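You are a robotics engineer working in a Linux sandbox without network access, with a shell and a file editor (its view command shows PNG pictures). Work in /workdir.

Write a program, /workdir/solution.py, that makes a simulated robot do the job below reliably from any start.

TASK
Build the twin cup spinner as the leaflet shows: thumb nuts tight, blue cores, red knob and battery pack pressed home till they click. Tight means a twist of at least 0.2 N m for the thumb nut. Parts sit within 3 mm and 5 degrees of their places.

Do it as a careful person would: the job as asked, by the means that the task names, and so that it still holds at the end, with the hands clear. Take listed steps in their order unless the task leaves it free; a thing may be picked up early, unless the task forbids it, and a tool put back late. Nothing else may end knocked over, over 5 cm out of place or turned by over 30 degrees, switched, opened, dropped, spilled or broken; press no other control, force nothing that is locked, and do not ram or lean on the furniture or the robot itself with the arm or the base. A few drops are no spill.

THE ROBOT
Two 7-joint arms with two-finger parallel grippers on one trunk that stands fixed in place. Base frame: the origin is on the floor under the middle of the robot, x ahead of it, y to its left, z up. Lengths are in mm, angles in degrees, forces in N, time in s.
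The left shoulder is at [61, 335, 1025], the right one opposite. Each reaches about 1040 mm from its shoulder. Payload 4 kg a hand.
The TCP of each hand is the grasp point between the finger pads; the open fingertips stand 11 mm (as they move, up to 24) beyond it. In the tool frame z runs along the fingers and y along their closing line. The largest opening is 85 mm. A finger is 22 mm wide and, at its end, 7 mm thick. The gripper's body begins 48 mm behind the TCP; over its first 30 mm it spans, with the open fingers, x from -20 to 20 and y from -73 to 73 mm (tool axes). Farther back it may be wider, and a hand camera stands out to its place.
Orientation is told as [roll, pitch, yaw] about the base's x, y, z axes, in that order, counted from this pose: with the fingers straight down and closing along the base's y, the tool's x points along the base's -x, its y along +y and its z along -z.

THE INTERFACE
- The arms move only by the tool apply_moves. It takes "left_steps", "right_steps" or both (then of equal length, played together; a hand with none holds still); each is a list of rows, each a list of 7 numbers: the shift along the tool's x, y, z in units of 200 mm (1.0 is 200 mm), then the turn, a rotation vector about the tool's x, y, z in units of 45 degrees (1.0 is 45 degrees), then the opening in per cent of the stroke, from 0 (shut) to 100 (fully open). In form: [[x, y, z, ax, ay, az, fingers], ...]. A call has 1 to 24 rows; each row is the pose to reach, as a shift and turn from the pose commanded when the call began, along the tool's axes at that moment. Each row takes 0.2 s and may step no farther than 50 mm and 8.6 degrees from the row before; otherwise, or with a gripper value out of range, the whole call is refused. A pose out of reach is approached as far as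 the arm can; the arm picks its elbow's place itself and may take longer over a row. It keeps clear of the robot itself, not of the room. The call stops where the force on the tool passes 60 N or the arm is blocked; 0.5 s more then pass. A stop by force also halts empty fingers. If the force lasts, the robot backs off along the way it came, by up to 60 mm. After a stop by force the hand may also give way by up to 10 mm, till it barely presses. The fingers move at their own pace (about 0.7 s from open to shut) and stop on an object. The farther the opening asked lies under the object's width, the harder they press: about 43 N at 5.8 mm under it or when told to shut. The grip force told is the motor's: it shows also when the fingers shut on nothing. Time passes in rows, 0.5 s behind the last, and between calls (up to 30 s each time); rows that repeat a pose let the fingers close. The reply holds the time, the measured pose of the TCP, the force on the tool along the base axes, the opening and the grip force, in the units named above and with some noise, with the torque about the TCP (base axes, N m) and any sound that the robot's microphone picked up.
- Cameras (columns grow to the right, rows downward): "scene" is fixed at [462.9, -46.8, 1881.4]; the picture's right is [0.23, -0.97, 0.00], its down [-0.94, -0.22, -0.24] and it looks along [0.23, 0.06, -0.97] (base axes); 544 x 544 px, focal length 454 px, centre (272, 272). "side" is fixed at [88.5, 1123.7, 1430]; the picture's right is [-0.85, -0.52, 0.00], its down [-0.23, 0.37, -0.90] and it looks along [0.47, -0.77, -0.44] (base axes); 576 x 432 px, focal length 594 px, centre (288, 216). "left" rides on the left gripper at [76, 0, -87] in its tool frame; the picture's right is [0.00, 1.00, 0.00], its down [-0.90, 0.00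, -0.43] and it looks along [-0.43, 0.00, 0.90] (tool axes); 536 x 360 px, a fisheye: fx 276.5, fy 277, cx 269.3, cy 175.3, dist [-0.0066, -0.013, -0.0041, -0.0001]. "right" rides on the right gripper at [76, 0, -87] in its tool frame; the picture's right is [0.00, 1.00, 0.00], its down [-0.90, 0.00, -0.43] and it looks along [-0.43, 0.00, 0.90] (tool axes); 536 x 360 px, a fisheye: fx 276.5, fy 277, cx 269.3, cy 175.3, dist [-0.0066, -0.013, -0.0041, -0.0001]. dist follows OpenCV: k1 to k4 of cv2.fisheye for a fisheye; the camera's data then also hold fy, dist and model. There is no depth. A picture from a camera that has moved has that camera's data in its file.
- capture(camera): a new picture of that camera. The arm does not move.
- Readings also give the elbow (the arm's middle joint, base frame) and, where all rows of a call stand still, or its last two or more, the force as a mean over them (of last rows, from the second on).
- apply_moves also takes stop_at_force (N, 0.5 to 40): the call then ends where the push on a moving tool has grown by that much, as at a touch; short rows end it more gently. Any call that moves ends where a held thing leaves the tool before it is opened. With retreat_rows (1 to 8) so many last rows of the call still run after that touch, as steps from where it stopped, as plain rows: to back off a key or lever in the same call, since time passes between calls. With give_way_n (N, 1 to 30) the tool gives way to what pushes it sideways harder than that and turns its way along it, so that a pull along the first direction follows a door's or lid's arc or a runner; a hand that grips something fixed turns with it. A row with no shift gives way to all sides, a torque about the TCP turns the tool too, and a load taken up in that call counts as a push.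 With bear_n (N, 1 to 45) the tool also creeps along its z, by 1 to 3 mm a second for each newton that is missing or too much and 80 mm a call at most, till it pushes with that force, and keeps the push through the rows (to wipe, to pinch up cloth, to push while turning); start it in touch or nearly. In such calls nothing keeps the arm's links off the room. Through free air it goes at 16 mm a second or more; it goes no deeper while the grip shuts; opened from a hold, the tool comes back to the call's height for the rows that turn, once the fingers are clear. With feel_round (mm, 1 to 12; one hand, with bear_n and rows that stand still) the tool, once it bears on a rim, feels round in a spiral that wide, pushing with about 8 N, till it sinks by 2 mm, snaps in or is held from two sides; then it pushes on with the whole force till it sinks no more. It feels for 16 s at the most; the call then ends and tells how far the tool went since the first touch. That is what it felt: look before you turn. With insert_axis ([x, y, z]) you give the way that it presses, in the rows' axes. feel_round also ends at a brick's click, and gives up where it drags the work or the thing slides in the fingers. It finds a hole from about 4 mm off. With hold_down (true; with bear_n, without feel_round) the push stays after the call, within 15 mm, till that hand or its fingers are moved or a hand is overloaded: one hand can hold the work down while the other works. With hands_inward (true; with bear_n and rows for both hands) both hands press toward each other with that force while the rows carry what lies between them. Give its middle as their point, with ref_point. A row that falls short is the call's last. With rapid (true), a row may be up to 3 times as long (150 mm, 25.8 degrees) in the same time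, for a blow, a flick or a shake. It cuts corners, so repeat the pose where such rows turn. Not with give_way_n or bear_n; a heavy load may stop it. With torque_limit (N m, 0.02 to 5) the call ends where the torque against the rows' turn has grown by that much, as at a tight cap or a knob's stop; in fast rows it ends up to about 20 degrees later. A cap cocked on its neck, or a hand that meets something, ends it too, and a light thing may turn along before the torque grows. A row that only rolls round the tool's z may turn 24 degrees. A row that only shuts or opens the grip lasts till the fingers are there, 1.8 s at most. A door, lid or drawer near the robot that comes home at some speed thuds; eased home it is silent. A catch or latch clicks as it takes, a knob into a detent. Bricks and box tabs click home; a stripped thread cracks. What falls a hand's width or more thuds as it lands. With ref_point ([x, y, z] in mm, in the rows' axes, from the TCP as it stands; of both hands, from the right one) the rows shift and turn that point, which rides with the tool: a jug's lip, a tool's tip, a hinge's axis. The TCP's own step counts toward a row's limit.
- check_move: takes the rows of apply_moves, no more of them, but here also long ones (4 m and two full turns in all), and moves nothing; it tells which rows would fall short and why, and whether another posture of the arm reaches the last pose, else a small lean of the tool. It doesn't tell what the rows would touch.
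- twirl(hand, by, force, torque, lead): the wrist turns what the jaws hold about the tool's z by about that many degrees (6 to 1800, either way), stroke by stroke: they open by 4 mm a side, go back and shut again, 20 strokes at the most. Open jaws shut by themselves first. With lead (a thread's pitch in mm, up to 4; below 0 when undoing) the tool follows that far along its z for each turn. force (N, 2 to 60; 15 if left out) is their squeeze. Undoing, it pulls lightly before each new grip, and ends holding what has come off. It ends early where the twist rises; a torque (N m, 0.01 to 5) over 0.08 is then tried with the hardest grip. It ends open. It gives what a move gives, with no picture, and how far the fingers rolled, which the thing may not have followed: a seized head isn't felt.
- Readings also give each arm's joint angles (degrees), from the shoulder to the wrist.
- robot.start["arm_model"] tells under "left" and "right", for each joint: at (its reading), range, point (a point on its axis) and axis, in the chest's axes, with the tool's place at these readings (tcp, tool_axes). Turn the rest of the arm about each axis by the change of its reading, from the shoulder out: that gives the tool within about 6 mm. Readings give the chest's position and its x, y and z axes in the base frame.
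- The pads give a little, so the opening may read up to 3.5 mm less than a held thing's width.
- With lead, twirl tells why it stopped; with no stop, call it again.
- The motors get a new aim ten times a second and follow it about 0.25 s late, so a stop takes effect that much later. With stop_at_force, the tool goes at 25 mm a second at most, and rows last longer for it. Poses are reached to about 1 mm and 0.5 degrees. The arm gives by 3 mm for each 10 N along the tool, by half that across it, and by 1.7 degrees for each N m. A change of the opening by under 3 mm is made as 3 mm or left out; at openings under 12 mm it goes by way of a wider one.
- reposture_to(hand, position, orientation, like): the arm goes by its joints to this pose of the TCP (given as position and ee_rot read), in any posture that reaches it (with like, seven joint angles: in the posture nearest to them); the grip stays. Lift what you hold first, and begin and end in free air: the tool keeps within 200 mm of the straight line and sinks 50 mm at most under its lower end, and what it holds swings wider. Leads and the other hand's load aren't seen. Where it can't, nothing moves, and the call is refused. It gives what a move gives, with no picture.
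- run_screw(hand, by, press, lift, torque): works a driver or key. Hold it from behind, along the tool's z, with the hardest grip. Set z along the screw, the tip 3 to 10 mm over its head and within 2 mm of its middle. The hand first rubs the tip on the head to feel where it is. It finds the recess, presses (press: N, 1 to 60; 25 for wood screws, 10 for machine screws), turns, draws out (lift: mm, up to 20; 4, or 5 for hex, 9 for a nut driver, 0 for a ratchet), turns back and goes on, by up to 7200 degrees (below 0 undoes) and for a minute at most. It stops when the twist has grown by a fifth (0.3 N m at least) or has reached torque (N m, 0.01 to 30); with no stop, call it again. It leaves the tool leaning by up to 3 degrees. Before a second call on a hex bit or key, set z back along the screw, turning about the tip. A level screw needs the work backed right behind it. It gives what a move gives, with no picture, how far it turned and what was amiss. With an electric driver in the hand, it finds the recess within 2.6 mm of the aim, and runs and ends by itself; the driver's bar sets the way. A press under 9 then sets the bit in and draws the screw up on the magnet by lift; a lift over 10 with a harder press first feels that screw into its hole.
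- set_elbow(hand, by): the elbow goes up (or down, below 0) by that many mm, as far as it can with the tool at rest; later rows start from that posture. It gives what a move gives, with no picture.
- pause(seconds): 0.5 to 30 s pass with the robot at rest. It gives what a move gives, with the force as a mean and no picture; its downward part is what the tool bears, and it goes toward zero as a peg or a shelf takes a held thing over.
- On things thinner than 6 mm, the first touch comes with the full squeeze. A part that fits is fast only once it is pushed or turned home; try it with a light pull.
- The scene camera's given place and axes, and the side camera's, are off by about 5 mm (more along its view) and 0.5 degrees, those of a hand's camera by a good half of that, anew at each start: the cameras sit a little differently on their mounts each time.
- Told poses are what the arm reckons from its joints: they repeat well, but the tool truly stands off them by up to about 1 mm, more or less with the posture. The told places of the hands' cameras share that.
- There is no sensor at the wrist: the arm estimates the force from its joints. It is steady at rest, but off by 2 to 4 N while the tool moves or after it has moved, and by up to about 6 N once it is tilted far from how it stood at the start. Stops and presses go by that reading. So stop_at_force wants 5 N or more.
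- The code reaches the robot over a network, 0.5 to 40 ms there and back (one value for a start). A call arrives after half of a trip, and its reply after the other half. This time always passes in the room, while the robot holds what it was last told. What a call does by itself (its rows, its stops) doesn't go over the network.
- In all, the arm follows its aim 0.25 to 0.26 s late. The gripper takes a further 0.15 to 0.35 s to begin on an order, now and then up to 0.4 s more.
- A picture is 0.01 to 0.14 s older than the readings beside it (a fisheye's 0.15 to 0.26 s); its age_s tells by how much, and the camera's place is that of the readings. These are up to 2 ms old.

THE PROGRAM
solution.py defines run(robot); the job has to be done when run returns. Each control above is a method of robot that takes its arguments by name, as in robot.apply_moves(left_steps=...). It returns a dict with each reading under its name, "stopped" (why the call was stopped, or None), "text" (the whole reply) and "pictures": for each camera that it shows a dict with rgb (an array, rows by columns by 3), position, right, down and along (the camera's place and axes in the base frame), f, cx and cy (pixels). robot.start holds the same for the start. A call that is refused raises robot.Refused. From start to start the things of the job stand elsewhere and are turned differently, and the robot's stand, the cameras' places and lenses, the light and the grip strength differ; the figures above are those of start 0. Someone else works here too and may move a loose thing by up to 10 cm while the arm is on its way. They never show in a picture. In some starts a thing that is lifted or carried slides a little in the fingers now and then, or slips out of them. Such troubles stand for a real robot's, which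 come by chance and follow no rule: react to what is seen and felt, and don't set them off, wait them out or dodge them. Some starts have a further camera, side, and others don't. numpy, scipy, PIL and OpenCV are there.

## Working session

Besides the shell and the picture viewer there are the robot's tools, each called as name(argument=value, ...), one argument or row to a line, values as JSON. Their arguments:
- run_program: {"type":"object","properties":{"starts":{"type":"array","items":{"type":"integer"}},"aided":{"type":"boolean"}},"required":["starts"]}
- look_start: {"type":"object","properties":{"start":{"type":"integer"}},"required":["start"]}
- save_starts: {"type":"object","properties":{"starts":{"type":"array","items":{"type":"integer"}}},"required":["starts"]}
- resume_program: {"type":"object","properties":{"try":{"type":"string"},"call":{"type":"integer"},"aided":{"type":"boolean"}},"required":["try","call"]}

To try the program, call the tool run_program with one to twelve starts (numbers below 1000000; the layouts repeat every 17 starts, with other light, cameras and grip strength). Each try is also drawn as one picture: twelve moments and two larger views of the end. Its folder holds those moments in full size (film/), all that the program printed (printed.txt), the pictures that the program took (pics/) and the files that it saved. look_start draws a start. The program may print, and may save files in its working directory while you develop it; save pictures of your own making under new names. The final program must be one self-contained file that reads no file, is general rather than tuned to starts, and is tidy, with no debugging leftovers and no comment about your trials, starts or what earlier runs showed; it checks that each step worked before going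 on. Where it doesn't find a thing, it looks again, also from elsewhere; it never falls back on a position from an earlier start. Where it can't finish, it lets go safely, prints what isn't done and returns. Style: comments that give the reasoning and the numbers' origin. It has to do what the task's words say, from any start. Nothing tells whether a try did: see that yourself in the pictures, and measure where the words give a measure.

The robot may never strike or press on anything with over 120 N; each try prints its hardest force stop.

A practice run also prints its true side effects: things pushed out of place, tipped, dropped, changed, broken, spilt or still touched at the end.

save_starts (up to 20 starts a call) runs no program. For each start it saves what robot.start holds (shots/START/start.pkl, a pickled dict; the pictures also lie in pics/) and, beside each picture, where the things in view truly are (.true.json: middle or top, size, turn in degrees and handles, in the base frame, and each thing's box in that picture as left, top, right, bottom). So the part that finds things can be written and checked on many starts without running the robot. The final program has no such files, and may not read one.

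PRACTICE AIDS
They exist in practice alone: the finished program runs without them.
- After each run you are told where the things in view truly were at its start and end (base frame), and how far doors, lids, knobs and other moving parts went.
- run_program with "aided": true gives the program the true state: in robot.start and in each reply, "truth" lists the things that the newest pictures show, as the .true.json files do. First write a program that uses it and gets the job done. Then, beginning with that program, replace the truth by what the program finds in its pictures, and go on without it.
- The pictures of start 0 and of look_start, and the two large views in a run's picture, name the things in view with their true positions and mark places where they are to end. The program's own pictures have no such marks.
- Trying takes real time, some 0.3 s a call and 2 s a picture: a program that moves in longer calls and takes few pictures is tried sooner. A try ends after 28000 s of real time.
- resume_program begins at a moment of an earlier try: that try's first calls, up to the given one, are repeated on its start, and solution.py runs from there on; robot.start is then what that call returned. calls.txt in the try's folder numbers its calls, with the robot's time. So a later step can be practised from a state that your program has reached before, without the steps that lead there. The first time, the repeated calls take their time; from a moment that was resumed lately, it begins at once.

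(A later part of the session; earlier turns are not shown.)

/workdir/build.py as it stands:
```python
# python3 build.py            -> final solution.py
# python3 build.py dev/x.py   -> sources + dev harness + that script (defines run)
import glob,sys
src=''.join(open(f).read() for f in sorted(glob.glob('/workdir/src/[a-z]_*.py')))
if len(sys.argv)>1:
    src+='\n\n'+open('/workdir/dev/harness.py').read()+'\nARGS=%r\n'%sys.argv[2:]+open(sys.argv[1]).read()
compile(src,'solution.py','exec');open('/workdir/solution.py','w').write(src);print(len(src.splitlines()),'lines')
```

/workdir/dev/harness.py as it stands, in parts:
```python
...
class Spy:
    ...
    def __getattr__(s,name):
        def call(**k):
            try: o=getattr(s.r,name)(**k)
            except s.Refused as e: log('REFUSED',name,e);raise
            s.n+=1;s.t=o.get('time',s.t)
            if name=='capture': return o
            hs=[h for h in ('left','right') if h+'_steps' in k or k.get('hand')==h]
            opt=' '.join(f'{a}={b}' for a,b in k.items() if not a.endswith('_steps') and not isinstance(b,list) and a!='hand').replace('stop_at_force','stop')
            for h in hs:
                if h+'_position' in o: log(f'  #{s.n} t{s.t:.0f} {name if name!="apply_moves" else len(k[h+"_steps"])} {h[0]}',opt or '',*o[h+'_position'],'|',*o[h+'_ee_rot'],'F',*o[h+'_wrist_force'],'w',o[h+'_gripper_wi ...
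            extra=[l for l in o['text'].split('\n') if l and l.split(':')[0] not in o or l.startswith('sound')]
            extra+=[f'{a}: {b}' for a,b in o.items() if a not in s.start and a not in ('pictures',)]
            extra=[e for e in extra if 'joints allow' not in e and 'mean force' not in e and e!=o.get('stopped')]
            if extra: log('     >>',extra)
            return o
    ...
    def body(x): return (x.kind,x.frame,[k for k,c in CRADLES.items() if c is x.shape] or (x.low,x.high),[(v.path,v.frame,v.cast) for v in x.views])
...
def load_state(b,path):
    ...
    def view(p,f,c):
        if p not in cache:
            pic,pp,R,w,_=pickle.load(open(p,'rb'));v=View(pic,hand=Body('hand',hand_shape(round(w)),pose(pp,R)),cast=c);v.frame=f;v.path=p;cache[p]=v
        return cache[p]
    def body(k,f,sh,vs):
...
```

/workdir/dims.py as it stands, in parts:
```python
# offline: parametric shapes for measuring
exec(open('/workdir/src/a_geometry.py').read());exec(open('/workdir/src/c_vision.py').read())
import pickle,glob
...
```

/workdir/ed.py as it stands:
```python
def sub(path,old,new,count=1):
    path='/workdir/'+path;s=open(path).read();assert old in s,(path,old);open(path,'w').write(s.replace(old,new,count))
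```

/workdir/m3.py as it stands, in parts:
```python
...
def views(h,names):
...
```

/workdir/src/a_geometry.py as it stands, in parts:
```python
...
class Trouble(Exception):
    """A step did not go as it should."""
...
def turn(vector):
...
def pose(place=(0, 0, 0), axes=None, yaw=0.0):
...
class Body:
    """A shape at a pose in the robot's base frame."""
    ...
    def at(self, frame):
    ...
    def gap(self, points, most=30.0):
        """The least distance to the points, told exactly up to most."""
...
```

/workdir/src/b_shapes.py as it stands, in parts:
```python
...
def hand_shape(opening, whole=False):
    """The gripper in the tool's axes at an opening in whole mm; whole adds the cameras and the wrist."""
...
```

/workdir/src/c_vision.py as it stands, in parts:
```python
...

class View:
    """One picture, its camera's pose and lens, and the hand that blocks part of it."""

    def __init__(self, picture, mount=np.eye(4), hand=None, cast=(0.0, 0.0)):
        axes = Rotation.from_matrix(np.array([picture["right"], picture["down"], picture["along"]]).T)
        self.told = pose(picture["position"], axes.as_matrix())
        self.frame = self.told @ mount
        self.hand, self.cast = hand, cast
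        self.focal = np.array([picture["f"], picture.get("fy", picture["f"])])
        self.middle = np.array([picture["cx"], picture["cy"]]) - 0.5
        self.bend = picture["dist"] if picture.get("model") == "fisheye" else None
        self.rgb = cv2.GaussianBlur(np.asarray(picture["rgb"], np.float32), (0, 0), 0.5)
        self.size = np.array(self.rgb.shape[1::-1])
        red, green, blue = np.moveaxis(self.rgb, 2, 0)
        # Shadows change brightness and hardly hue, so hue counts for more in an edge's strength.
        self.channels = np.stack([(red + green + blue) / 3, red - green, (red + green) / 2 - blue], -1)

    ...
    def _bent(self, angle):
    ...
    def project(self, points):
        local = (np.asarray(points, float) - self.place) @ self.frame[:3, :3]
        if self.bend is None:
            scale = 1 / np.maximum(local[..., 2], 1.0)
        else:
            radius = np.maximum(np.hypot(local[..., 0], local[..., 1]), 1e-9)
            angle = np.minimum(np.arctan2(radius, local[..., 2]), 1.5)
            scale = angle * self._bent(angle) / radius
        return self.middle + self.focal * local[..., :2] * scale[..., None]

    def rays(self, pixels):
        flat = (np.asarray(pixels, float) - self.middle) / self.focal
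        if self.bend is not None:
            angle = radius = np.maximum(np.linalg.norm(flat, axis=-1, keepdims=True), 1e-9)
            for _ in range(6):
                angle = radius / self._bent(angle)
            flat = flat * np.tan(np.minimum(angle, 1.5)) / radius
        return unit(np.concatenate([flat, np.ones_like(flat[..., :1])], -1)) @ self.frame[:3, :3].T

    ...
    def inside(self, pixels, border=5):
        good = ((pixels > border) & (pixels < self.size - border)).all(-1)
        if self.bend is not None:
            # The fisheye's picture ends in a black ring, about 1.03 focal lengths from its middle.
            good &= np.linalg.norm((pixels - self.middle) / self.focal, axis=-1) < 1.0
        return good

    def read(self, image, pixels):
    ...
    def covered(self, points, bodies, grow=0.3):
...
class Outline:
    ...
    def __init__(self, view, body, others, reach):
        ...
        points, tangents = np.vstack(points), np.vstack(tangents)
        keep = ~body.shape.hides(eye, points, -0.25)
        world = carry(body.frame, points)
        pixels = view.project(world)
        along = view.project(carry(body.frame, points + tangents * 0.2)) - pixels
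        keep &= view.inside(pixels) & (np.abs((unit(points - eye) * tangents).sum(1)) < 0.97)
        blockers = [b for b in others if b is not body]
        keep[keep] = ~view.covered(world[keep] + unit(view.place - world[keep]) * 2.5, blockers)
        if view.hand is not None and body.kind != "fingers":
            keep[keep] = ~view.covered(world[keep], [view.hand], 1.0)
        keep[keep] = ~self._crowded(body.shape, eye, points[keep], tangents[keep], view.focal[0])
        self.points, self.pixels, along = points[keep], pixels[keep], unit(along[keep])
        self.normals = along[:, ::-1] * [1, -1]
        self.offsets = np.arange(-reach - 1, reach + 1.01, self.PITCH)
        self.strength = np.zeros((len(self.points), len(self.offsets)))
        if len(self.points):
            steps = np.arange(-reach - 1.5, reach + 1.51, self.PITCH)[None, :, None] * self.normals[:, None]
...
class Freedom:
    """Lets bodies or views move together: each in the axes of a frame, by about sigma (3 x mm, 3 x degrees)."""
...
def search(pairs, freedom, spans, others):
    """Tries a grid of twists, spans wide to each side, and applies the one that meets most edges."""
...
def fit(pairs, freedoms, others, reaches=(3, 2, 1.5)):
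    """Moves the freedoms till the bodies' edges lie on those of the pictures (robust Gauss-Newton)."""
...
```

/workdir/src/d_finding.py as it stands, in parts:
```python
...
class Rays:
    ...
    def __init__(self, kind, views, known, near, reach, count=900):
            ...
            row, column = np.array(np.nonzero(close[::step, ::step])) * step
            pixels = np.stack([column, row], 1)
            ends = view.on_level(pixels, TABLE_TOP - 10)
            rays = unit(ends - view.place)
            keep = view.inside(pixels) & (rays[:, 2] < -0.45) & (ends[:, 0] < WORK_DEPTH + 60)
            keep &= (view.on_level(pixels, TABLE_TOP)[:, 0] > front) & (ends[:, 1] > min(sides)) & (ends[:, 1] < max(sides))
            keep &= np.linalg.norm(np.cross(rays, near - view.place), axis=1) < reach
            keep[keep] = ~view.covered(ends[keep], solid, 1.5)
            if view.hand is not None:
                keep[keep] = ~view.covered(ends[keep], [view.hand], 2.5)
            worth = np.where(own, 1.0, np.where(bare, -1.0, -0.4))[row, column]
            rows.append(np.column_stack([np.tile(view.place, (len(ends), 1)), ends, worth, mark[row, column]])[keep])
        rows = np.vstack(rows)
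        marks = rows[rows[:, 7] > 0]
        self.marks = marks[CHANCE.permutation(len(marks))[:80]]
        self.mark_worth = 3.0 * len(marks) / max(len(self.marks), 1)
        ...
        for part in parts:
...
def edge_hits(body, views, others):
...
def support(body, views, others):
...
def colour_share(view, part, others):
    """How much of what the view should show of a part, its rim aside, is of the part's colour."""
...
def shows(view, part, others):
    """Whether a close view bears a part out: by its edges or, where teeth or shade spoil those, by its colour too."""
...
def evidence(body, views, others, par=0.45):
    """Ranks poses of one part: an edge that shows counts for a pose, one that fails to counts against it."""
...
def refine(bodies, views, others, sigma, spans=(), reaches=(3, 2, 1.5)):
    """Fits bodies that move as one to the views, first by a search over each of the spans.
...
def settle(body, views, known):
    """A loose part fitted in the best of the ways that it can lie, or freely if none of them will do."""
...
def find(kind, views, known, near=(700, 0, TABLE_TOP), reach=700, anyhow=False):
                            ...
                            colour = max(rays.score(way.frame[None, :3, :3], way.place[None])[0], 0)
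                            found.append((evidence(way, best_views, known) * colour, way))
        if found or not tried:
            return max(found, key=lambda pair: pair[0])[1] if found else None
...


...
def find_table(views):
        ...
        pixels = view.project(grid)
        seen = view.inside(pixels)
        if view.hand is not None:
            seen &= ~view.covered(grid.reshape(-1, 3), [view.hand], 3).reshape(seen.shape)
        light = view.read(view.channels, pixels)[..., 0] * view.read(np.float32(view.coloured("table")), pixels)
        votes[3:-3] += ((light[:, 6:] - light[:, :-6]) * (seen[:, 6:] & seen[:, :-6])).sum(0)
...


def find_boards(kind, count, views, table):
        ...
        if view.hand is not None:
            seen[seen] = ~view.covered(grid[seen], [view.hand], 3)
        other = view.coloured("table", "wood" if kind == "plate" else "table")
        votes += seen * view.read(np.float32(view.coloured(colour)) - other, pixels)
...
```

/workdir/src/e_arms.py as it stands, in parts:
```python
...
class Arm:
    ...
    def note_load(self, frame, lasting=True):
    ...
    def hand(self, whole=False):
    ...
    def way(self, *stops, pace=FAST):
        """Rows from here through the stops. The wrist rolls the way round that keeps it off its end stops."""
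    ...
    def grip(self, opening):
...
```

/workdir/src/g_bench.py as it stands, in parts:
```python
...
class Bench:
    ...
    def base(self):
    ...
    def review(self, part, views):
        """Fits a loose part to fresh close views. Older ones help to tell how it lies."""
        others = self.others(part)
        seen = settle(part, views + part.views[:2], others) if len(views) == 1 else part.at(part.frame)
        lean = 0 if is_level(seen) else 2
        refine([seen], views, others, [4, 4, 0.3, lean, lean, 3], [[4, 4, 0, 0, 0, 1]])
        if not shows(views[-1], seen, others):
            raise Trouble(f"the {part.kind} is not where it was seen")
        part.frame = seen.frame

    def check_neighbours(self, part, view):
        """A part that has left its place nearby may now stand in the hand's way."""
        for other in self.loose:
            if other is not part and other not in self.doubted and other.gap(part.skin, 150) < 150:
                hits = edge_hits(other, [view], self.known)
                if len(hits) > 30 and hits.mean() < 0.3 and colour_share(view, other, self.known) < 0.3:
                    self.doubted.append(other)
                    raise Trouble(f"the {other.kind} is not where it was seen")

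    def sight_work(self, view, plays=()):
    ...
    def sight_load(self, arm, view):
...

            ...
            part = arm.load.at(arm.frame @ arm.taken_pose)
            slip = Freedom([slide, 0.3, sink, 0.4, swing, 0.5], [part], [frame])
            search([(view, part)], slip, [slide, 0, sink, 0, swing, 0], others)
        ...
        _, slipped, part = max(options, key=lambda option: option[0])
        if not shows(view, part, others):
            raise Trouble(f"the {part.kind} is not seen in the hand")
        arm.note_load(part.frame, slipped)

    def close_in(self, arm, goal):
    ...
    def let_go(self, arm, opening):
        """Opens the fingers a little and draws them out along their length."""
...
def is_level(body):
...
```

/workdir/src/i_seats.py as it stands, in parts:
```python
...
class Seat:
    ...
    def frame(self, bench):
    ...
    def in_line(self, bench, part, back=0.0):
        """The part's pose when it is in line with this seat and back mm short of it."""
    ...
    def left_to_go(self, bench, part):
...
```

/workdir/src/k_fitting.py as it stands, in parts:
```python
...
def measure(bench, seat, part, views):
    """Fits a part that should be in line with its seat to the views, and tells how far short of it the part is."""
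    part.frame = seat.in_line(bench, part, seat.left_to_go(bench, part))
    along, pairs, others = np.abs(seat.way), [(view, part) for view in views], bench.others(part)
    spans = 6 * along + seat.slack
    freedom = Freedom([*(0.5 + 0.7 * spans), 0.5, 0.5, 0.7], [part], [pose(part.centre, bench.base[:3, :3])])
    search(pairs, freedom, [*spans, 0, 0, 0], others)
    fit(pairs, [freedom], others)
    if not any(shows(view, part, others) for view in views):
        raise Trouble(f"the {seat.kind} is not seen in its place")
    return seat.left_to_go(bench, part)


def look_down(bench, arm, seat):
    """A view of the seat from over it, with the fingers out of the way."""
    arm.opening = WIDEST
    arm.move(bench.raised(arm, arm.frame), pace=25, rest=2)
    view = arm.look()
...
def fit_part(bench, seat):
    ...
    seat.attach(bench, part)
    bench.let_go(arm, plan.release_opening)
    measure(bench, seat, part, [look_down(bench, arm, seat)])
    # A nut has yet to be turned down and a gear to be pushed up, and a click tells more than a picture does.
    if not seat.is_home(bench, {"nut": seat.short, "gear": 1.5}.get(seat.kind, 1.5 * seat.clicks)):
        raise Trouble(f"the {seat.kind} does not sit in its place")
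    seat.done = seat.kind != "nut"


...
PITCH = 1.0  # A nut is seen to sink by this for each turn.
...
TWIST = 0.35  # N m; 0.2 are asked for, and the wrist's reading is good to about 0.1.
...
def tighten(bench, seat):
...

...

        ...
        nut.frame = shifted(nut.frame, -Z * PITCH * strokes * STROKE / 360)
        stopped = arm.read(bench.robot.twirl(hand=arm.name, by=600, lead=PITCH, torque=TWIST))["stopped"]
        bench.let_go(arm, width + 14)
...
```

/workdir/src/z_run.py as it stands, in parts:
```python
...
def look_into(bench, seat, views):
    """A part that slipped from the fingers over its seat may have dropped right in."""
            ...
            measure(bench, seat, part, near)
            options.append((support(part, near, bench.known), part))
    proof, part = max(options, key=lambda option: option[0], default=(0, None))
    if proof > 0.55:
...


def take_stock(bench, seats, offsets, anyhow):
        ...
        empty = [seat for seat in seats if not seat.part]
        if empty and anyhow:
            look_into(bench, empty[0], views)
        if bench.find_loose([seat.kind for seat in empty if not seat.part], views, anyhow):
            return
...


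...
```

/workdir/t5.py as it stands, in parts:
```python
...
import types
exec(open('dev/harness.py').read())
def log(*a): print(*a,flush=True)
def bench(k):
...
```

```bash
cd /workdir && for f in runs/0[2-3]*/log.txt; do grep -H -B1 -A1 " twirl " $f | sed 's/by=600 lead=1.0 torque=0.35//; s/runs.//; s/.log.txt//' | awk '/twirl/{t=$0; getline n; print substr(p,1,32), "->", t, n} {p=$0}' | sed 's/  */ /g; s/the twist at the wrist rose to the torque asked for/TORQUE/' | cut -c1-250; done
```

```text
020_start0- #287 t501 14 l 677 -> 020_start0: #288 t520 twirl l {'hand': 'left', 'by': 600, 'lead': 1.0, 'torque': 0.35} 677.4 62.9 851.3 | -0.2 0.1 127.9 F 1.0 0.3 0.5 w 38.0 TORQUE 020_start0- >> ['fingers rolled: 215.0', 'strokes: 3']
022_start0- #334 t662 14 l 525 -> 022_start0: #335 t675 twirl l {'hand': 'left', 'by': 600, 'lead': 1.0, 'torque': 0.35} 525.3 66.8 851.9 | 0.0 -0.2 -86.9 F -0.5 1.4 0.5 w 39.1 TORQUE 022_start0- >> ['fingers rolled: 15.0', 'strokes: 2']
022_start0- #380 t823 14 r 675 -> 022_start0: #381 t835 twirl r {'hand': 'right', 'by': 600, 'lead': 1.0, 'torque': 0.35} 675.4 -16.4 851.7 | 0.1 0.1 -19.4 F -0.9 -0.2 -0.2 w 38.0 TORQUE 022_start0- >> ['fingers rolled: 2.0', 'strokes: 2']
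022_start0- #426 t966 14 l 523 -> 022_start0: #427 t979 twirl l {'hand': 'left', 'by': 600, 'lead': 1.0, 'torque': 0.35} 523.8 -13.4 851.0 | 0.0 0.1 -91.6 F 2.4 1.8 -1.3 w 38.0 TORQUE 022_start0- >> ['fingers rolled: 10.0', 'strokes: 2']
032_start18- #398 t711 14 l 67 -> 032_start18: #399 t742 twirl l 674.7 7.4 850.9 | -0.2 -0.6 121.0 F 0.3 0.6 -0.5 w 38.7 TORQUE 032_start18- >> ['fingers rolled: 226.0', 'strokes: 4']
032_start18- #446 t881 14 r 52 -> 032_start18: #447 t945 twirl r 521.9 7.3 852.2 | -0.1 -0.1 -168.8 F -3.0 2.5 2.5 w 39.5 032_start18- >> ['fingers rolled: 496.0', 'strokes: 8']
032_start18- #455 t957 4 r stop -> 032_start18: #456 t1020 twirl r 522.0 6.5 851.7 | 0.0 -0.5 103.4 F -1.4 1.4 2.6 w 38.7 032_start18- >> ['fingers rolled: 600.0', 'strokes: 7']
032_start18- #465 t1035 4 r sto -> 032_start18: #466 t1086 twirl r 522.1 7.1 851.5 | -0.2 -0.3 -156.2 F -2.3 1.8 2.2 w 38.7 TORQUE 032_start18- >> ['fingers rolled: 318.0', 'strokes: 7']
032_start18- #511 t1220 14 r 6 -> 032_start18: #512 t1248 twirl r 674.7 -72.3 851.7 | 0.0 0.0 110.8 F -0.7 2.3 1.1 w 38.7 TORQUE 032_start18- >> ['fingers rolled: 263.0', 'strokes: 4']
032_start18- #555 t1372 14 l 5 -> 032_start18: #556 t1403 twirl l 522.6 -73.5 851.7 | -0.2 0.0 95.7 F 0.5 0.5 0.0 w 39.5 TORQUE 032_start18- >> ['fingers rolled: 268.0', 'strokes: 4']
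032_start20- #407 t716 14 l 67 -> 032_start20: #408 t772 twirl l 673.3 119.8 851.9 | 0.4 -0.3 57.8 F 2.7 -0.6 -1.0 w 38.4 032_start20- >> ['fingers rolled: 600.0', 'strokes: 6']
032_start20- #417 t787 4 l stop -> 032_start20: #418 t799 twirl l 674.0 120.9 852.0 | 0.1 0.0 -65.1 F 1.1 1.4 -0.5 w 38.4 TORQUE 032_start20- >> ['fingers rolled: 2.0', 'strokes: 2']
032_start20- #462 t927 14 r 52 -> 032_start20: #463 t984 twirl r 521.5 117.4 850.7 | 0.0 -0.2 117.0 F -0.4 0.3 0.0 w 38.8 032_start20- >> ['fingers rolled: 600.0', 'strokes: 6']
032_start20- #472 t999 3 r stop -> 032_start20: #473 t1063 twirl r 521.9 116.5 852.1 | -0.1 -0.6 112.5 F -0.8 0.7 0.0 w 38.8 032_start20- >> ['fingers rolled: 600.0', 'strokes: 7']
032_start20- #482 t1078 4 r sto -> 032_start20: #483 t1151 twirl r 522.6 117.9 850.6 | 0.1 -0.8 41.6 F -2.1 0.7 -0.2 w 39.1 032_start20- >> ['fingers rolled: 523.0', 'strokes: 9']
032_start20- #521 t1215 3 l sto -> 032_start20: #522 t1246 twirl l 521.8 116.8 852.7 | -0.3 -0.1 155.1 F 1.6 1.7 -0.9 w 39.4 TORQUE 032_start20- >> ['fingers rolled: 311.0', 'strokes: 4']
032_start20- #565 t1375 14 l 6 -> 032_start20: #566 t1404 twirl l 676.0 40.5 852.0 | 0.0 0.2 168.9 F 0.5 0.6 -0.6 w 38.4 TORQUE 032_start20- >> ['fingers rolled: 235.0', 'strokes: 4']
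032_start20- #609 t1528 14 r 5 -> 032_start20: #610 t1557 twirl r 523.3 37.3 852.4 | -0.2 -0.5 109.3 F -1.6 0.7 1.3 w 39.4 TORQUE 032_start20- >> ['fingers rolled: 299.0', 'strokes: 4']
032_start22- #431 t729 14 l 67 -> 032_start22: #432 t748 twirl l 676.7 159.4 852.9 | 0.0 -0.3 114.5 F -0.3 2.5 -0.9 w 39.2 TORQUE 032_start22- >> ['fingers rolled: 222.0', 'strokes: 3']
032_start22- #477 t878 14 l 52 -> 032_start22: #478 t891 twirl l 524.5 158.9 852.6 | 0.1 0.0 -79.1 F -0.4 1.5 -2.5 w 38.4 TORQUE 032_start22- >> ['fingers rolled: 17.0', 'strokes: 2']
032_start22- #521 t1020 14 l 6 -> 032_start22: #522 t1041 twirl l 676.6 79.2 852.5 | -0.1 0.1 78.1 F -0.6 0.6 -0.8 w 39.6 TORQUE 032_start22- >> ['fingers rolled: 272.0', 'strokes: 3']
032_start22- #638 t1273 14 l 5 -> 032_start22: #639 t1293 twirl l 524.7 79.6 852.2 | 0.0 -0.3 41.8 F -0.2 -0.1 -1.6 w 39.2 TORQUE 032_start22- >> ['fingers rolled: 272.0', 'strokes: 3']
```

```bash
cd /workdir && mkdir -p bak && cp -r src bak/src_0810 && cat > e1.py <<'EOF'
from ed import sub
sub('src/c_vision.py','''class View:
    """One picture, its camera's pose and lens, and the hand that blocks part of it."""

    def __init__(self, picture, mount=np.eye(4), hand=None, cast=(0.0, 0.0)):
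        axes = Rotation.from_matrix(np.array([picture["right"], picture["down"], picture["along"]]).T)
        self.told = pose(picture["position"], axes.as_matrix())
        self.frame = self.told @ mount
''','''# A hand camera's nominal pose in the tool's axes, from the robot's description. Views are reckoned from the tool's
# reading: the place told with a picture is off it by up to 1 mm in the base frame, which no mount could account for.
CAMERA = pose([76.3, 0, -86.7], turn(-25.5 * Y) @ turn(90 * Z))


class View:
    """One picture of a hand's camera, the camera's pose and lens, and the hand, which blocks part of it."""

    def __init__(self, picture, mount, hand, cast):
        self.told = hand.frame @ CAMERA
        self.frame = self.told @ mount
''')
sub('src/c_vision.py','''        self.focal = np.array([picture["f"], picture.get("fy", picture["f"])])
''','''        self.focal = np.array([picture["f"], picture["fy"]])
''')
sub('src/c_vision.py','''picture["dist"] if picture.get("model") == "fisheye" else None''','''picture["dist"]''')
sub('src/c_vision.py','''        if self.bend is None:
            scale = 1 / np.maximum(local[..., 2], 1.0)
        else:
            radius = np.maximum(np.hypot(local[..., 0], local[..., 1]), 1e-9)
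            angle = np.minimum(np.arctan2(radius, local[..., 2]), 1.5)
            scale = angle * self._bent(angle) / radius
        return self.middle + self.focal * local[..., :2] * scale[..., None]
''','''        radius = np.maximum(np.hypot(local[..., 0], local[..., 1]), 1e-9)
        angle = np.minimum(np.arctan2(radius, local[..., 2]), 1.5)
        return self.middle + self.focal * local[..., :2] * (angle * self._bent(angle) / radius)[..., None]
''')
sub('src/c_vision.py','''        if self.bend is not None:
            angle = radius = np.maximum(np.linalg.norm(flat, axis=-1, keepdims=True), 1e-9)
            for _ in range(6):
                angle = radius / self._bent(angle)
            flat = flat * np.tan(np.minimum(angle, 1.5)) / radius
''','''        angle = radius = np.maximum(np.linalg.norm(flat, axis=-1, keepdims=True), 1e-9)
        for _ in range(6):
            angle = radius / self._bent(angle)
        flat = flat * np.tan(np.minimum(angle, 1.5)) / radius
''')
sub('src/c_vision.py','''        good = ((pixels > border) & (pixels < self.size - border)).all(-1)
        if self.bend is not None:
            # The fisheye's picture ends in a black ring, about 1.03 focal lengths from its middle.
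            good &= np.linalg.norm((pixels - self.middle) / self.focal, axis=-1) < 1.0
        return good
''','''        # The fisheye's picture ends in a black ring, about 1.03 focal lengths from its middle.
        return (((pixels > border) & (pixels < self.size - border)).all(-1)
                & (np.linalg.norm((pixels - self.middle) / self.focal, axis=-1) < 1.0))
''')
sub('src/c_vision.py','''if view.hand is not None and body.kind != "fingers":''','''if body.kind != "fingers":''')
sub('src/d_finding.py','''            if view.hand is not None:
                keep[keep] = ~view.covered(ends[keep], [view.hand], 2.5)
''','''            keep[keep] = ~view.covered(ends[keep], [view.hand], 2.5)
''')
sub('src/d_finding.py','''        seen = view.inside(pixels)
        if view.hand is not None:
            seen &= ~view.covered(grid.reshape(-1, 3), [view.hand], 3).reshape(seen.shape)
''','''        seen = view.inside(pixels) & ~view.covered(grid.reshape(-1, 3), [view.hand], 3).reshape(grid.shape[:2])
''')
sub('src/d_finding.py','''        if view.hand is not None:
            seen[seen] = ~view.covered(grid[seen], [view.hand], 3)
''','''        seen[seen] = ~view.covered(grid[seen], [view.hand], 3)
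''')
sub('src/d_finding.py','''                            found.append((evidence(way, best_views, known) * colour, way))
''','''                            likely = 1 if way.frame[2, 2] > -0.3 else 0.8  # Few parts lie upside down.
                            found.append((evidence(way, best_views, known) * colour * likely, way))
''')
sub('src/g_bench.py','''        """Fits a loose part to fresh close views. Older ones help to tell how it lies."""
        others = self.others(part)
        seen = settle(part, views + part.views[:2], others) if len(views) == 1 else part.at(part.frame)
        lean = 0 if is_level(seen) else 2
        refine([seen], views, others, [4, 4, 0.3, lean, lean, 3], [[4, 4, 0, 0, 0, 1]])
        if not shows(views[-1], seen, others):
            raise Trouble(f"the {part.kind} is not where it was seen")
        part.frame = seen.frame

    def check_neighbours(self, part, view):
        """A part that has left its place nearby may now stand in the hand's way."""
        for other in self.loose:
            if other is not part and other not in self.doubted and other.gap(part.skin, 150) < 150:
                hits = edge_hits(other, [view], self.known)
                if len(hits) > 30 and hits.mean() < 0.3 and colour_share(view, other, self.known) < 0.3:
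                    self.doubted.append(other)
                    raise Trouble(f"the {other.kind} is not where it was seen")
''','''        """Fits a loose part to fresh close views, unless its neighbours hide it. Older ones help to tell how it lies."""
        others = self.others(part)
        if len(edge_hits(part, views[-1:], others)) < 25:
            return
        seen = settle(part, views + part.views[:2], others) if len(views) == 1 else part.at(part.frame)
        lean = 0 if is_level(seen) else 2
        refine([seen], views, others, [4, 4, 0.3, lean, lean, 3], [[4, 4, 0, 0, 0, 1]])
        # The arm errs differently in each posture, and the last one is nearest to that of the grip.
        refine([seen], views[-1:], others, [0.7, 0.7, 0, 0, 0, 0], reaches=(2, 1.5))
        if shows(views[-1], seen, others):
            part.frame = seen.frame
        else:
            self.doubt(part)

    def doubt(self, part):
        """Calls for a new look at the table. If that has already shown the part in its old place, it is trusted."""
        if part not in self.doubted:
            self.doubted.append(part)
            raise Trouble(f"the {part.kind} is not where it was seen")

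    def check_neighbours(self, part, view):
        """A part that has left its place nearby may now stand in the hand's way."""
        for other in self.loose:
            if other is not part and other.gap(part.skin, 150) < 150:
                hits = edge_hits(other, [view], self.known)
                if len(hits) > 30 and hits.mean() < 0.3 and colour_share(view, other, self.known) < 0.3:
                    self.doubt(other)
''')
sub('src/g_bench.py','''            slip = Freedom([slide, 0.3, sink, 0.4, swing, 0.5], [part], [frame])''','''            slip = Freedom([slide, 0.4, sink, 0.4, swing, 0.5], [part], [frame])''')
sub('src/g_bench.py','''        if not shows(view, part, others):
            raise Trouble(f"the {part.kind} is not seen in the hand")
        arm.note_load(part.frame, slipped)
''','''        if shows(view, part, others):
            arm.note_load(part.frame, slipped)
        elif colour_share(view, arm.load, others) < 0.6:
            raise Trouble(f"the {part.kind} is not seen in the hand")
''')
sub('src/k_fitting.py','''    """Fits a part that should be in line with its seat to the views, and tells how far short of it the part is."""
    part.frame = seat.in_line(bench, part, seat.left_to_go(bench, part))
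    along, pairs, others = np.abs(seat.way), [(view, part) for view in views], bench.others(part)
    spans = 6 * along + seat.slack
    freedom = Freedom([*(0.5 + 0.7 * spans), 0.5, 0.5, 0.7], [part], [pose(part.centre, bench.base[:3, :3])])
    search(pairs, freedom, [*spans, 0, 0, 0], others)
    fit(pairs, [freedom], others)
    if not''','''    """Fits a part that should be in line with its seat to the views, and tells how far short of it the part is.

    From above, a part's height shows in little more than its size. So it is taken to be as far in as was thought,
    unless a fit that is free to go 6 mm either way is clearly better.
    """
    along, others, options = np.abs(seat.way), bench.others(part), []
    for span, par in ((0, 0.45), (6, 0.55)):
        trial = part.at(seat.in_line(bench, part, seat.left_to_go(bench, part)))
        spans, pairs = span * along + seat.slack, [(view, trial) for view in views]
        sigma = [*(0.5 - 0.3 * along + 0.7 * spans), 0.5, 0.5, 0.7]
        freedom = Freedom(sigma, [trial], [pose(trial.centre, bench.base[:3, :3])])
        search(pairs, freedom, [*spans, 0, 0, 0], others + [trial])
        fit(pairs, [freedom], others + [trial])
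        options.append((evidence(trial, views, others, par), trial))
    part.frame = max(options, key=lambda option: option[0])[1].frame
    if not''')
sub('src/k_fitting.py','''    bench.let_go(arm, plan.release_opening)
    measure(bench, seat, part, [look_down(bench, arm, seat)])
''','''    bench.let_go(arm, plan.release_opening)
    if seat.kind != "gear":
        # Its weight or its catch should have taken the part the rest of the way.
        part.frame = seat.in_line(bench, part, 0 if seat.clicks else seat.short)
    measure(bench, seat, part, [look_down(bench, arm, seat)])
''')
sub('src/k_fitting.py','''by=600, lead=PITCH, torque=TWIST''','''by=600, force=30, lead=PITCH, torque=TWIST''')
sub('src/z_run.py','''            options.append((support(part, near, bench.known), part))
''','''            if colour_share(near[0], part, bench.known) > 0.6:
                options.append((support(part, near, bench.known), part))
''')
sub('src/z_run.py','''        if empty and anyhow:
            look_into(bench, empty[0], views)
''','''        if empty and anyhow and sum(part.kind == empty[0].kind for part in bench.loose) < sum(
                seat.kind == empty[0].kind for seat in empty):
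            look_into(bench, empty[0], views)
''')
sub('dev/harness.py',"""o[h+'_gripper_width'],(o['stopped']""","""o[h+'_gripper_width'],*(['J',*o[h+'_joint angles']] if name=='twirl' or 'hand out of' in o['text'] else []),(o['stopped']""")
sub('dev/harness.py',"v=View(pic,hand=Body('hand',hand_shape(round(w)),pose(pp,R)),cast=c)","v=View(pic,np.eye(4),Body('hand',hand_shape(round(w)),pose(pp,R)),c)")
EOF
PYTHONPATH=. python3 e1.py && cat off.py t3.py t4.py | head -150; python3 - <<'EOF'
import numpy as np
from scipy.spatial.transform import Rotation as R
print((R.from_rotvec([0,-25.5,0],degrees=True)*R.from_rotvec([0,0,90],degrees=True)).as_matrix().T.round(3))
EOF
```

```text
# offline helpers on top of the real sources
import glob,pickle
for f in sorted(glob.glob('/workdir/src/[a-y]_*.py')): exec(compile(open(f).read(),f,'exec'))
np.set_printoptions(precision=2,suppress=True,linewidth=200)
def load(f):
    c,p,R,*w=pickle.load(open(glob.glob(f+'*.pkl')[0],'rb'));w=w[0] if w else 85
    v=View(c,hand=Body('hand',hand_shape(round(w)),pose(p,R)) if c.get('model')=='fisheye' else None);v.raw=c['rgb'];return v
def draw(view,bodies,others=None,s=3,box=None,gam=0.8):
    im=(255*(np.clip(view.rgb if not hasattr(view,'raw') else view.raw,0,255)[:,:,::-1]/255.)**gam).astype(np.uint8)
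    im=cv2.resize(im,None,fx=s,fy=s,interpolation=cv2.INTER_CUBIC)
    for b in bodies:
        if not len(b.shape.edges): continue
        o=Outline(view,b,bodies if others is None else others,2)
        if not len(o.points): continue
        off,w=o.match(1.5)
        for p,f,q in zip(o.pixels,off,w):
            cv2.circle(im,tuple(int(x) for x in (p+.5)*s*4),3,(0,255,0) if abs(f)<.7 and q>.4 else (0,0,255),-1,cv2.LINE_AA,2)
    if box is not None: im=im[max(0,int(box[1]*s)):int(box[3]*s),max(0,int(box[0]*s)):int(box[2]*s)]
    return im
def tile(ims,cols,dst='/workdir/v/a.png'):
    h=max(i.shape[0] for i in ims);w=max(i.shape[1] for i in ims)
    ims=[np.pad(i,((0,h-i.shape[0]),(0,w-i.shape[1]),(0,0))) for i in ims]
    while len(ims)%cols: ims.append(ims[0]*0)
    cv2.imwrite(dst,np.vstack([np.hstack(ims[i:i+cols]) for i in range(0,len(ims),cols)]))
from off import *
from truth import truth
import sys,time
def rundir(k): return glob.glob(f'/workdir/runs/00[89]_start{k}')[0] if k<13 else f'/workdir/runs/010_start{k}'
def survey(k):
    V=[[load(f'{rundir(k)}/v{n:03d}') for n in ns] for ns in (range(1,7),range(7,13))]
    for vs in V:
        cast=np.median(np.vstack([v.table_hues() for v in vs]),axis=0)-TABLE_TINT
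        m=Freedom([2.5,2.5,2.5,.3,.3,.3],vs,[v.frame for v in vs]);pp=[(v,Body('fingers',pad_edges(85.1),v.hand.frame)) for v in vs]
        search(pp,m,[7,7,6,0,0,0],[]);fit(pp,[m],[])
        for v in vs: v.cast=cast
    vs=V[0]+V[1];table=find_table(vs);work,s=find_base(vs,table);trays=find_boards('tray',2,vs,table)
    known=[table]+work+trays
    M=calibrate(V,[work]+[[t] for t in trays],known)
    pickle.dump(([(v.frame,v.cast) for v in vs],[(b.kind,b.frame) for b in known],M),open(f'v/cal{k}.pkl','wb'))
    return vs,known,s,M
def cached(k):
    vs=[load(f'{rundir(k)}/v{n:03d}') for n in range(1,13)];a,b,M=pickle.load(open(f'/workdir/v/cal{k}.pkl','rb'))
    for v,(f,c) in zip(vs,a): v.frame,v.cast=f,c
    return vs,[Body(k,SHAPES.get(k) or blocks(([0,-900,-40],[700,900,0])),f) for k,f in b]
if __name__=='__main__':
  for k in map(int,sys.argv[1:]):
    t=time.time();vs,known,s,M=survey(k);T=[x for x in truth(k) if 'base' in x['name']][0]
    print(k,'front',known[0].place[0],'base err',known[1].place[:2]-T['centre'][:2],round(wrapped(bearing(known[1].frame[:3,0])-T['yaw']),1),'%.2f'%s,[(*b.place[:2].round().tolist(),round(bearing(b.frame[:3,0])),round(support(b,facing(vs,b,most=6),known),2).item()) for b in known[3:]],'%.0fs'%(time.time()-t))
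from t3 import *
def report(k,kinds=None):
    vs,known=cached(k);T=truth(k);t=time.time();out=str(k)
    for kind,look in LOOKS.items():
        for n in range(look.count):
            b=find(kind,vs,known)
            if b is None: out+=f' | {kind} NONE';continue
            s=support(b,facing(vs,b,known),known);known.append(b);tt=[np.array(x['centre'])-b.centre for x in T if kind in x['name'].split()[-1]]
            e=min(tt,key=length) if tt else None;tilt=angle_between(b.frame[:3,2],Z)
            if (tt and length(e)<3.2 or kind in ('nut','knob','battery')) and s>.66 and tilt<1 and (kind not in ('arbor','core','gear') or b.frame[1,0]<0): continue
            out+=' | %s %s yaw %.0f tilt %.0f sup %.2f'%(kind,('err %.0f %.0f %.0f'%tuple(e)) if tt and length(e)<15 else b.centre.round().astype(int),bearing(b.frame[:3,0]),tilt,s)
    pickle.dump([(b.kind,b.frame) for b in known],open(f'v/found{k}.pkl','wb'));print(out,'%.0fs'%(time.time()-t),flush=True)
if __name__=='__main__':
    for k in map(int,sys.argv[1:]): report(k)
[[ 0.     1.     0.   ]
 [-0.903  0.    -0.431]
 [-0.431  0.     0.903]]
```

```bash
cd /workdir && cat > e1.py <<'EOF'
from ed import sub
sub('src/k_fitting.py','''        search(pairs, freedom, [*spans, 0, 0, 0], others + [trial])
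        fit(pairs, [freedom], others + [trial])
''','''        search(pairs, freedom, [*spans, 0, 0, 0], others)
        fit(pairs, [freedom], others)
''')
sub('off.py',"v=View(c,hand=Body('hand',hand_shape(round(w)),pose(p,R)) if c.get('model')=='fisheye' else None)","v=View(c,np.eye(4),Body('hand',hand_shape(round(w)),pose(p,R)),(0.,0.))")
EOF
PYTHONPATH=. python3 e1.py; python3 build.py dev/job.py -
```

```text
2443 lines
```

run_program(
  starts=[19,21,23],
)

```text
start 19: the program ran to its end; ended at 1399 s after 668 calls; force stops 0; side effects: none; picture: runs/033_start19/film.png
truly, at the start (base frame, mm): spinner base middle [702.0, -13.0, 790.0], turned -89.0 degrees; pink drip pan middle [628.0, 370.0, 757.0], turned -90.0 degrees; bearing block middle [752.0, -237.0, 778.0], turned -87.0 degrees; clamp bar middle [758.0, -337.0, 762.0], turned -87.0 degrees; white arbor middle [783.0, 305.0, 771.0], turned -114.0 degrees; yellow gear middle [618.0, -251.0, 796.0], turned 96.0 degrees; pink drip pan middle [628.0, 240.0, 757.0], turned -90.0 degrees; bearing block middle [755.0, -287.0, 778.0], turned -87.0 degrees; clamp bar middle [760.0, -383.0, 762.0], turned -87.0 degrees; white arbor middle [838.0, 305.0, 771.0], turned -111.0 degrees; yellow gear middle [621.0, -316.0, 796.0], turned 96.0 degrees; spinner motor middle [575.0, -471.0, 791.0], turned 90.0 degrees; gear guard middle [765.0, -441.0, 801.0], turned -87.0 degrees; blue cup core middle [708.0, 365.0, 792.0], turned 144.0 degrees; blue cup core middle [708.0, 245.0, 792.0], turned 137.0 degrees; thumb nut middle [530.0, 425.0, 751.0], turned -131.0 degrees
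truly, at the end (base frame, mm): spinner base middle [598.0, -4.0, 790.0], turned -89.0 degrees; pink drip pan middle [551.0, 99.0, 765.0], turned -89.0 degrees; bearing block middle [597.0, 31.0, 786.0], turned -89.0 degrees; clamp bar middle [598.0, 31.0, 820.0], turned -89.0 degrees; white arbor middle [551.0, 18.0, 808.0], turned 1.0 degrees; yellow gear middle [643.0, -79.0, 807.0], turned -1.0 degrees; pink drip pan middle [642.0, 101.0, 765.0], turned -89.0 degrees; bearing block middle [598.0, -48.0, 786.0], turned -89.0 degrees; clamp bar middle [598.0, -48.0, 820.0], turned -89.0 degrees; white arbor middle [642.0, 19.0, 808.0], turned 0.0 degrees; yellow gear middle [553.0, -79.0, 807.0], turned 1.0 degrees; spinner motor middle [599.0, -104.0, 799.0], turned -89.0 degrees; gear guard middle [598.0, -79.0, 809.0], turned -89.0 degrees; blue cup core middle [550.0, 120.0, 808.0], turned 179.0 degrees; blue cup core middle [642.0, 121.0, 808.0], turned 2.0 degrees; thumb nut middle [522.0, -49.0, 831.0], turned 53.0 degrees
The spinner is built.

start 21: the program ran to its end; ended at 1598 s after 697 calls; force stops 0; side effects: none; picture: runs/033_start21/film.png
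truly, at the start (base frame, mm): spinner base middle [695.0, -20.0, 790.0], turned -95.0 degrees; pink drip pan middle [640.0, 365.0, 757.0], turned -89.0 degrees; bearing block middle [763.0, -230.0, 778.0], turned -90.0 degrees; clamp bar middle [763.0, -330.0, 762.0], turned -90.0 degrees; white arbor middle [797.0, 304.0, 771.0], turned -115.0 degrees; yellow gear middle [628.0, -237.0, 796.0], turned 93.0 degrees; pink drip pan middle [644.0, 235.0, 757.0], turned -89.0 degrees; bearing block middle [763.0, -280.0, 778.0], turned -90.0 degrees; clamp bar middle [763.0, -377.0, 762.0], turned -90.0 degrees; white arbor middle [852.0, 306.0, 771.0], turned -112.0 degrees; yellow gear middle [628.0, -302.0, 796.0], turned 93.0 degrees; spinner motor middle [603.0, -442.0, 791.0], turned -134.0 degrees; gear guard middle [765.0, -435.0, 801.0], turned -90.0 degrees; blue cup core middle [720.0, 362.0, 792.0], turned -173.0 degrees; blue cup core middle [723.0, 242.0, 792.0], turned -173.0 degrees; thumb nut middle [546.0, 269.0, 751.0], turned -123.0 degrees
truly, at the end (base frame, mm): spinner base middle [602.0, -13.0, 790.0], turned -91.0 degrees; pink drip pan middle [559.0, 92.0, 765.0], turned -91.0 degrees; bearing block middle [601.0, -58.0, 786.0], turned -91.0 degrees; clamp bar middle [602.0, 22.0, 820.0], turned -91.0 degrees; white arbor middle [558.0, 11.0, 808.0], turned -1.0 degrees; yellow gear middle [645.0, -89.0, 807.0], turned -179.0 degrees; pink drip pan middle [650.0, 89.0, 765.0], turned -91.0 degrees; bearing block middle [603.0, 22.0, 786.0], turned -91.0 degrees; clamp bar middle [601.0, -57.0, 820.0], turned -91.0 degrees; white arbor middle [648.0, 9.0, 808.0], turned -2.0 degrees; yellow gear middle [555.0, -87.0, 807.0], turned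 178.0 degrees; spinner motor middle [600.0, -112.0, 799.0], turned -91.0 degrees; gear guard middle [600.0, -89.0, 809.0], turned -91.0 degrees; blue cup core middle [560.0, 112.0, 808.0], turned 179.0 degrees; blue cup core middle [651.0, 111.0, 808.0], turned -2.0 degrees; thumb nut middle [525.0, -56.0, 831.0], turned 49.0 degrees
Setback: a move was stopped: stopped in row 5 (right hand): the held thing left the tool; the commanded pose is now the measured one
The spinner is built.

start 23: the program ran to its end; ended at 1710 s after 699 calls; force stops 0; side effects: none; picture: runs/033_start23/film.png
truly, at the start (base frame, mm): spinner base middle [740.0, -9.0, 790.0], turned -94.0 degrees; pink drip pan middle [616.0, 384.0, 757.0], turned -90.0 degrees; bearing block middle [771.0, -235.0, 778.0], turned -92.0 degrees; clamp bar middle [767.0, -335.0, 762.0], turned -92.0 degrees; white arbor middle [770.0, 319.0, 771.0], turned -120.0 degrees; yellow gear middle [636.0, -237.0, 796.0], turned 92.0 degrees; pink drip pan middle [615.0, 254.0, 757.0], turned -90.0 degrees; bearing block middle [769.0, -285.0, 778.0], turned -92.0 degrees; clamp bar middle [766.0, -382.0, 762.0], turned -92.0 degrees; white arbor middle [825.0, 319.0, 771.0], turned -117.0 degrees; yellow gear middle [633.0, -302.0, 796.0], turned 92.0 degrees; spinner motor middle [630.0, -414.0, 791.0], turned -92.0 degrees; gear guard middle [766.0, -440.0, 801.0], turned -92.0 degrees; blue cup core middle [696.0, 379.0, 792.0], turned 179.0 degrees; blue cup core middle [695.0, 259.0, 792.0], turned 177.0 degrees; thumb nut middle [733.0, 426.0, 755.0], turned -177.0 degrees
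truly, at the end (base frame, mm): spinner base middle [601.0, -12.0, 790.0], turned -91.0 degrees; pink drip pan middle [558.0, 92.0, 765.0], turned -91.0 degrees; bearing block middle [601.0, 23.0, 786.0], turned -91.0 degrees; clamp bar middle [601.0, 23.0, 820.0], turned -91.0 degrees; white arbor middle [556.0, 11.0, 808.0], turned 0.0 degrees; yellow gear middle [645.0, -88.0, 807.0], turned -178.0 degrees; pink drip pan middle [648.0, 91.0, 765.0], turned -91.0 degrees; bearing block middle [600.0, -57.0, 786.0], turned -90.0 degrees; clamp bar middle [600.0, -57.0, 820.0], turned -91.0 degrees; white arbor middle [646.0, 10.0, 808.0], turned -1.0 degrees; yellow gear middle [556.0, -87.0, 807.0], turned 0.0 degrees; spinner motor middle [600.0, -113.0, 799.0], turned -90.0 degrees; gear guard middle [600.0, -88.0, 809.0], turned -91.0 degrees; blue cup core middle [556.0, 112.0, 808.0], turned 6.0 degrees; blue cup core middle [647.0, 111.0, 808.0], turned 178.0 degrees; thumb nut middle [676.0, -58.0, 831.0], turned 177.0 degrees
The spinner is built.
```

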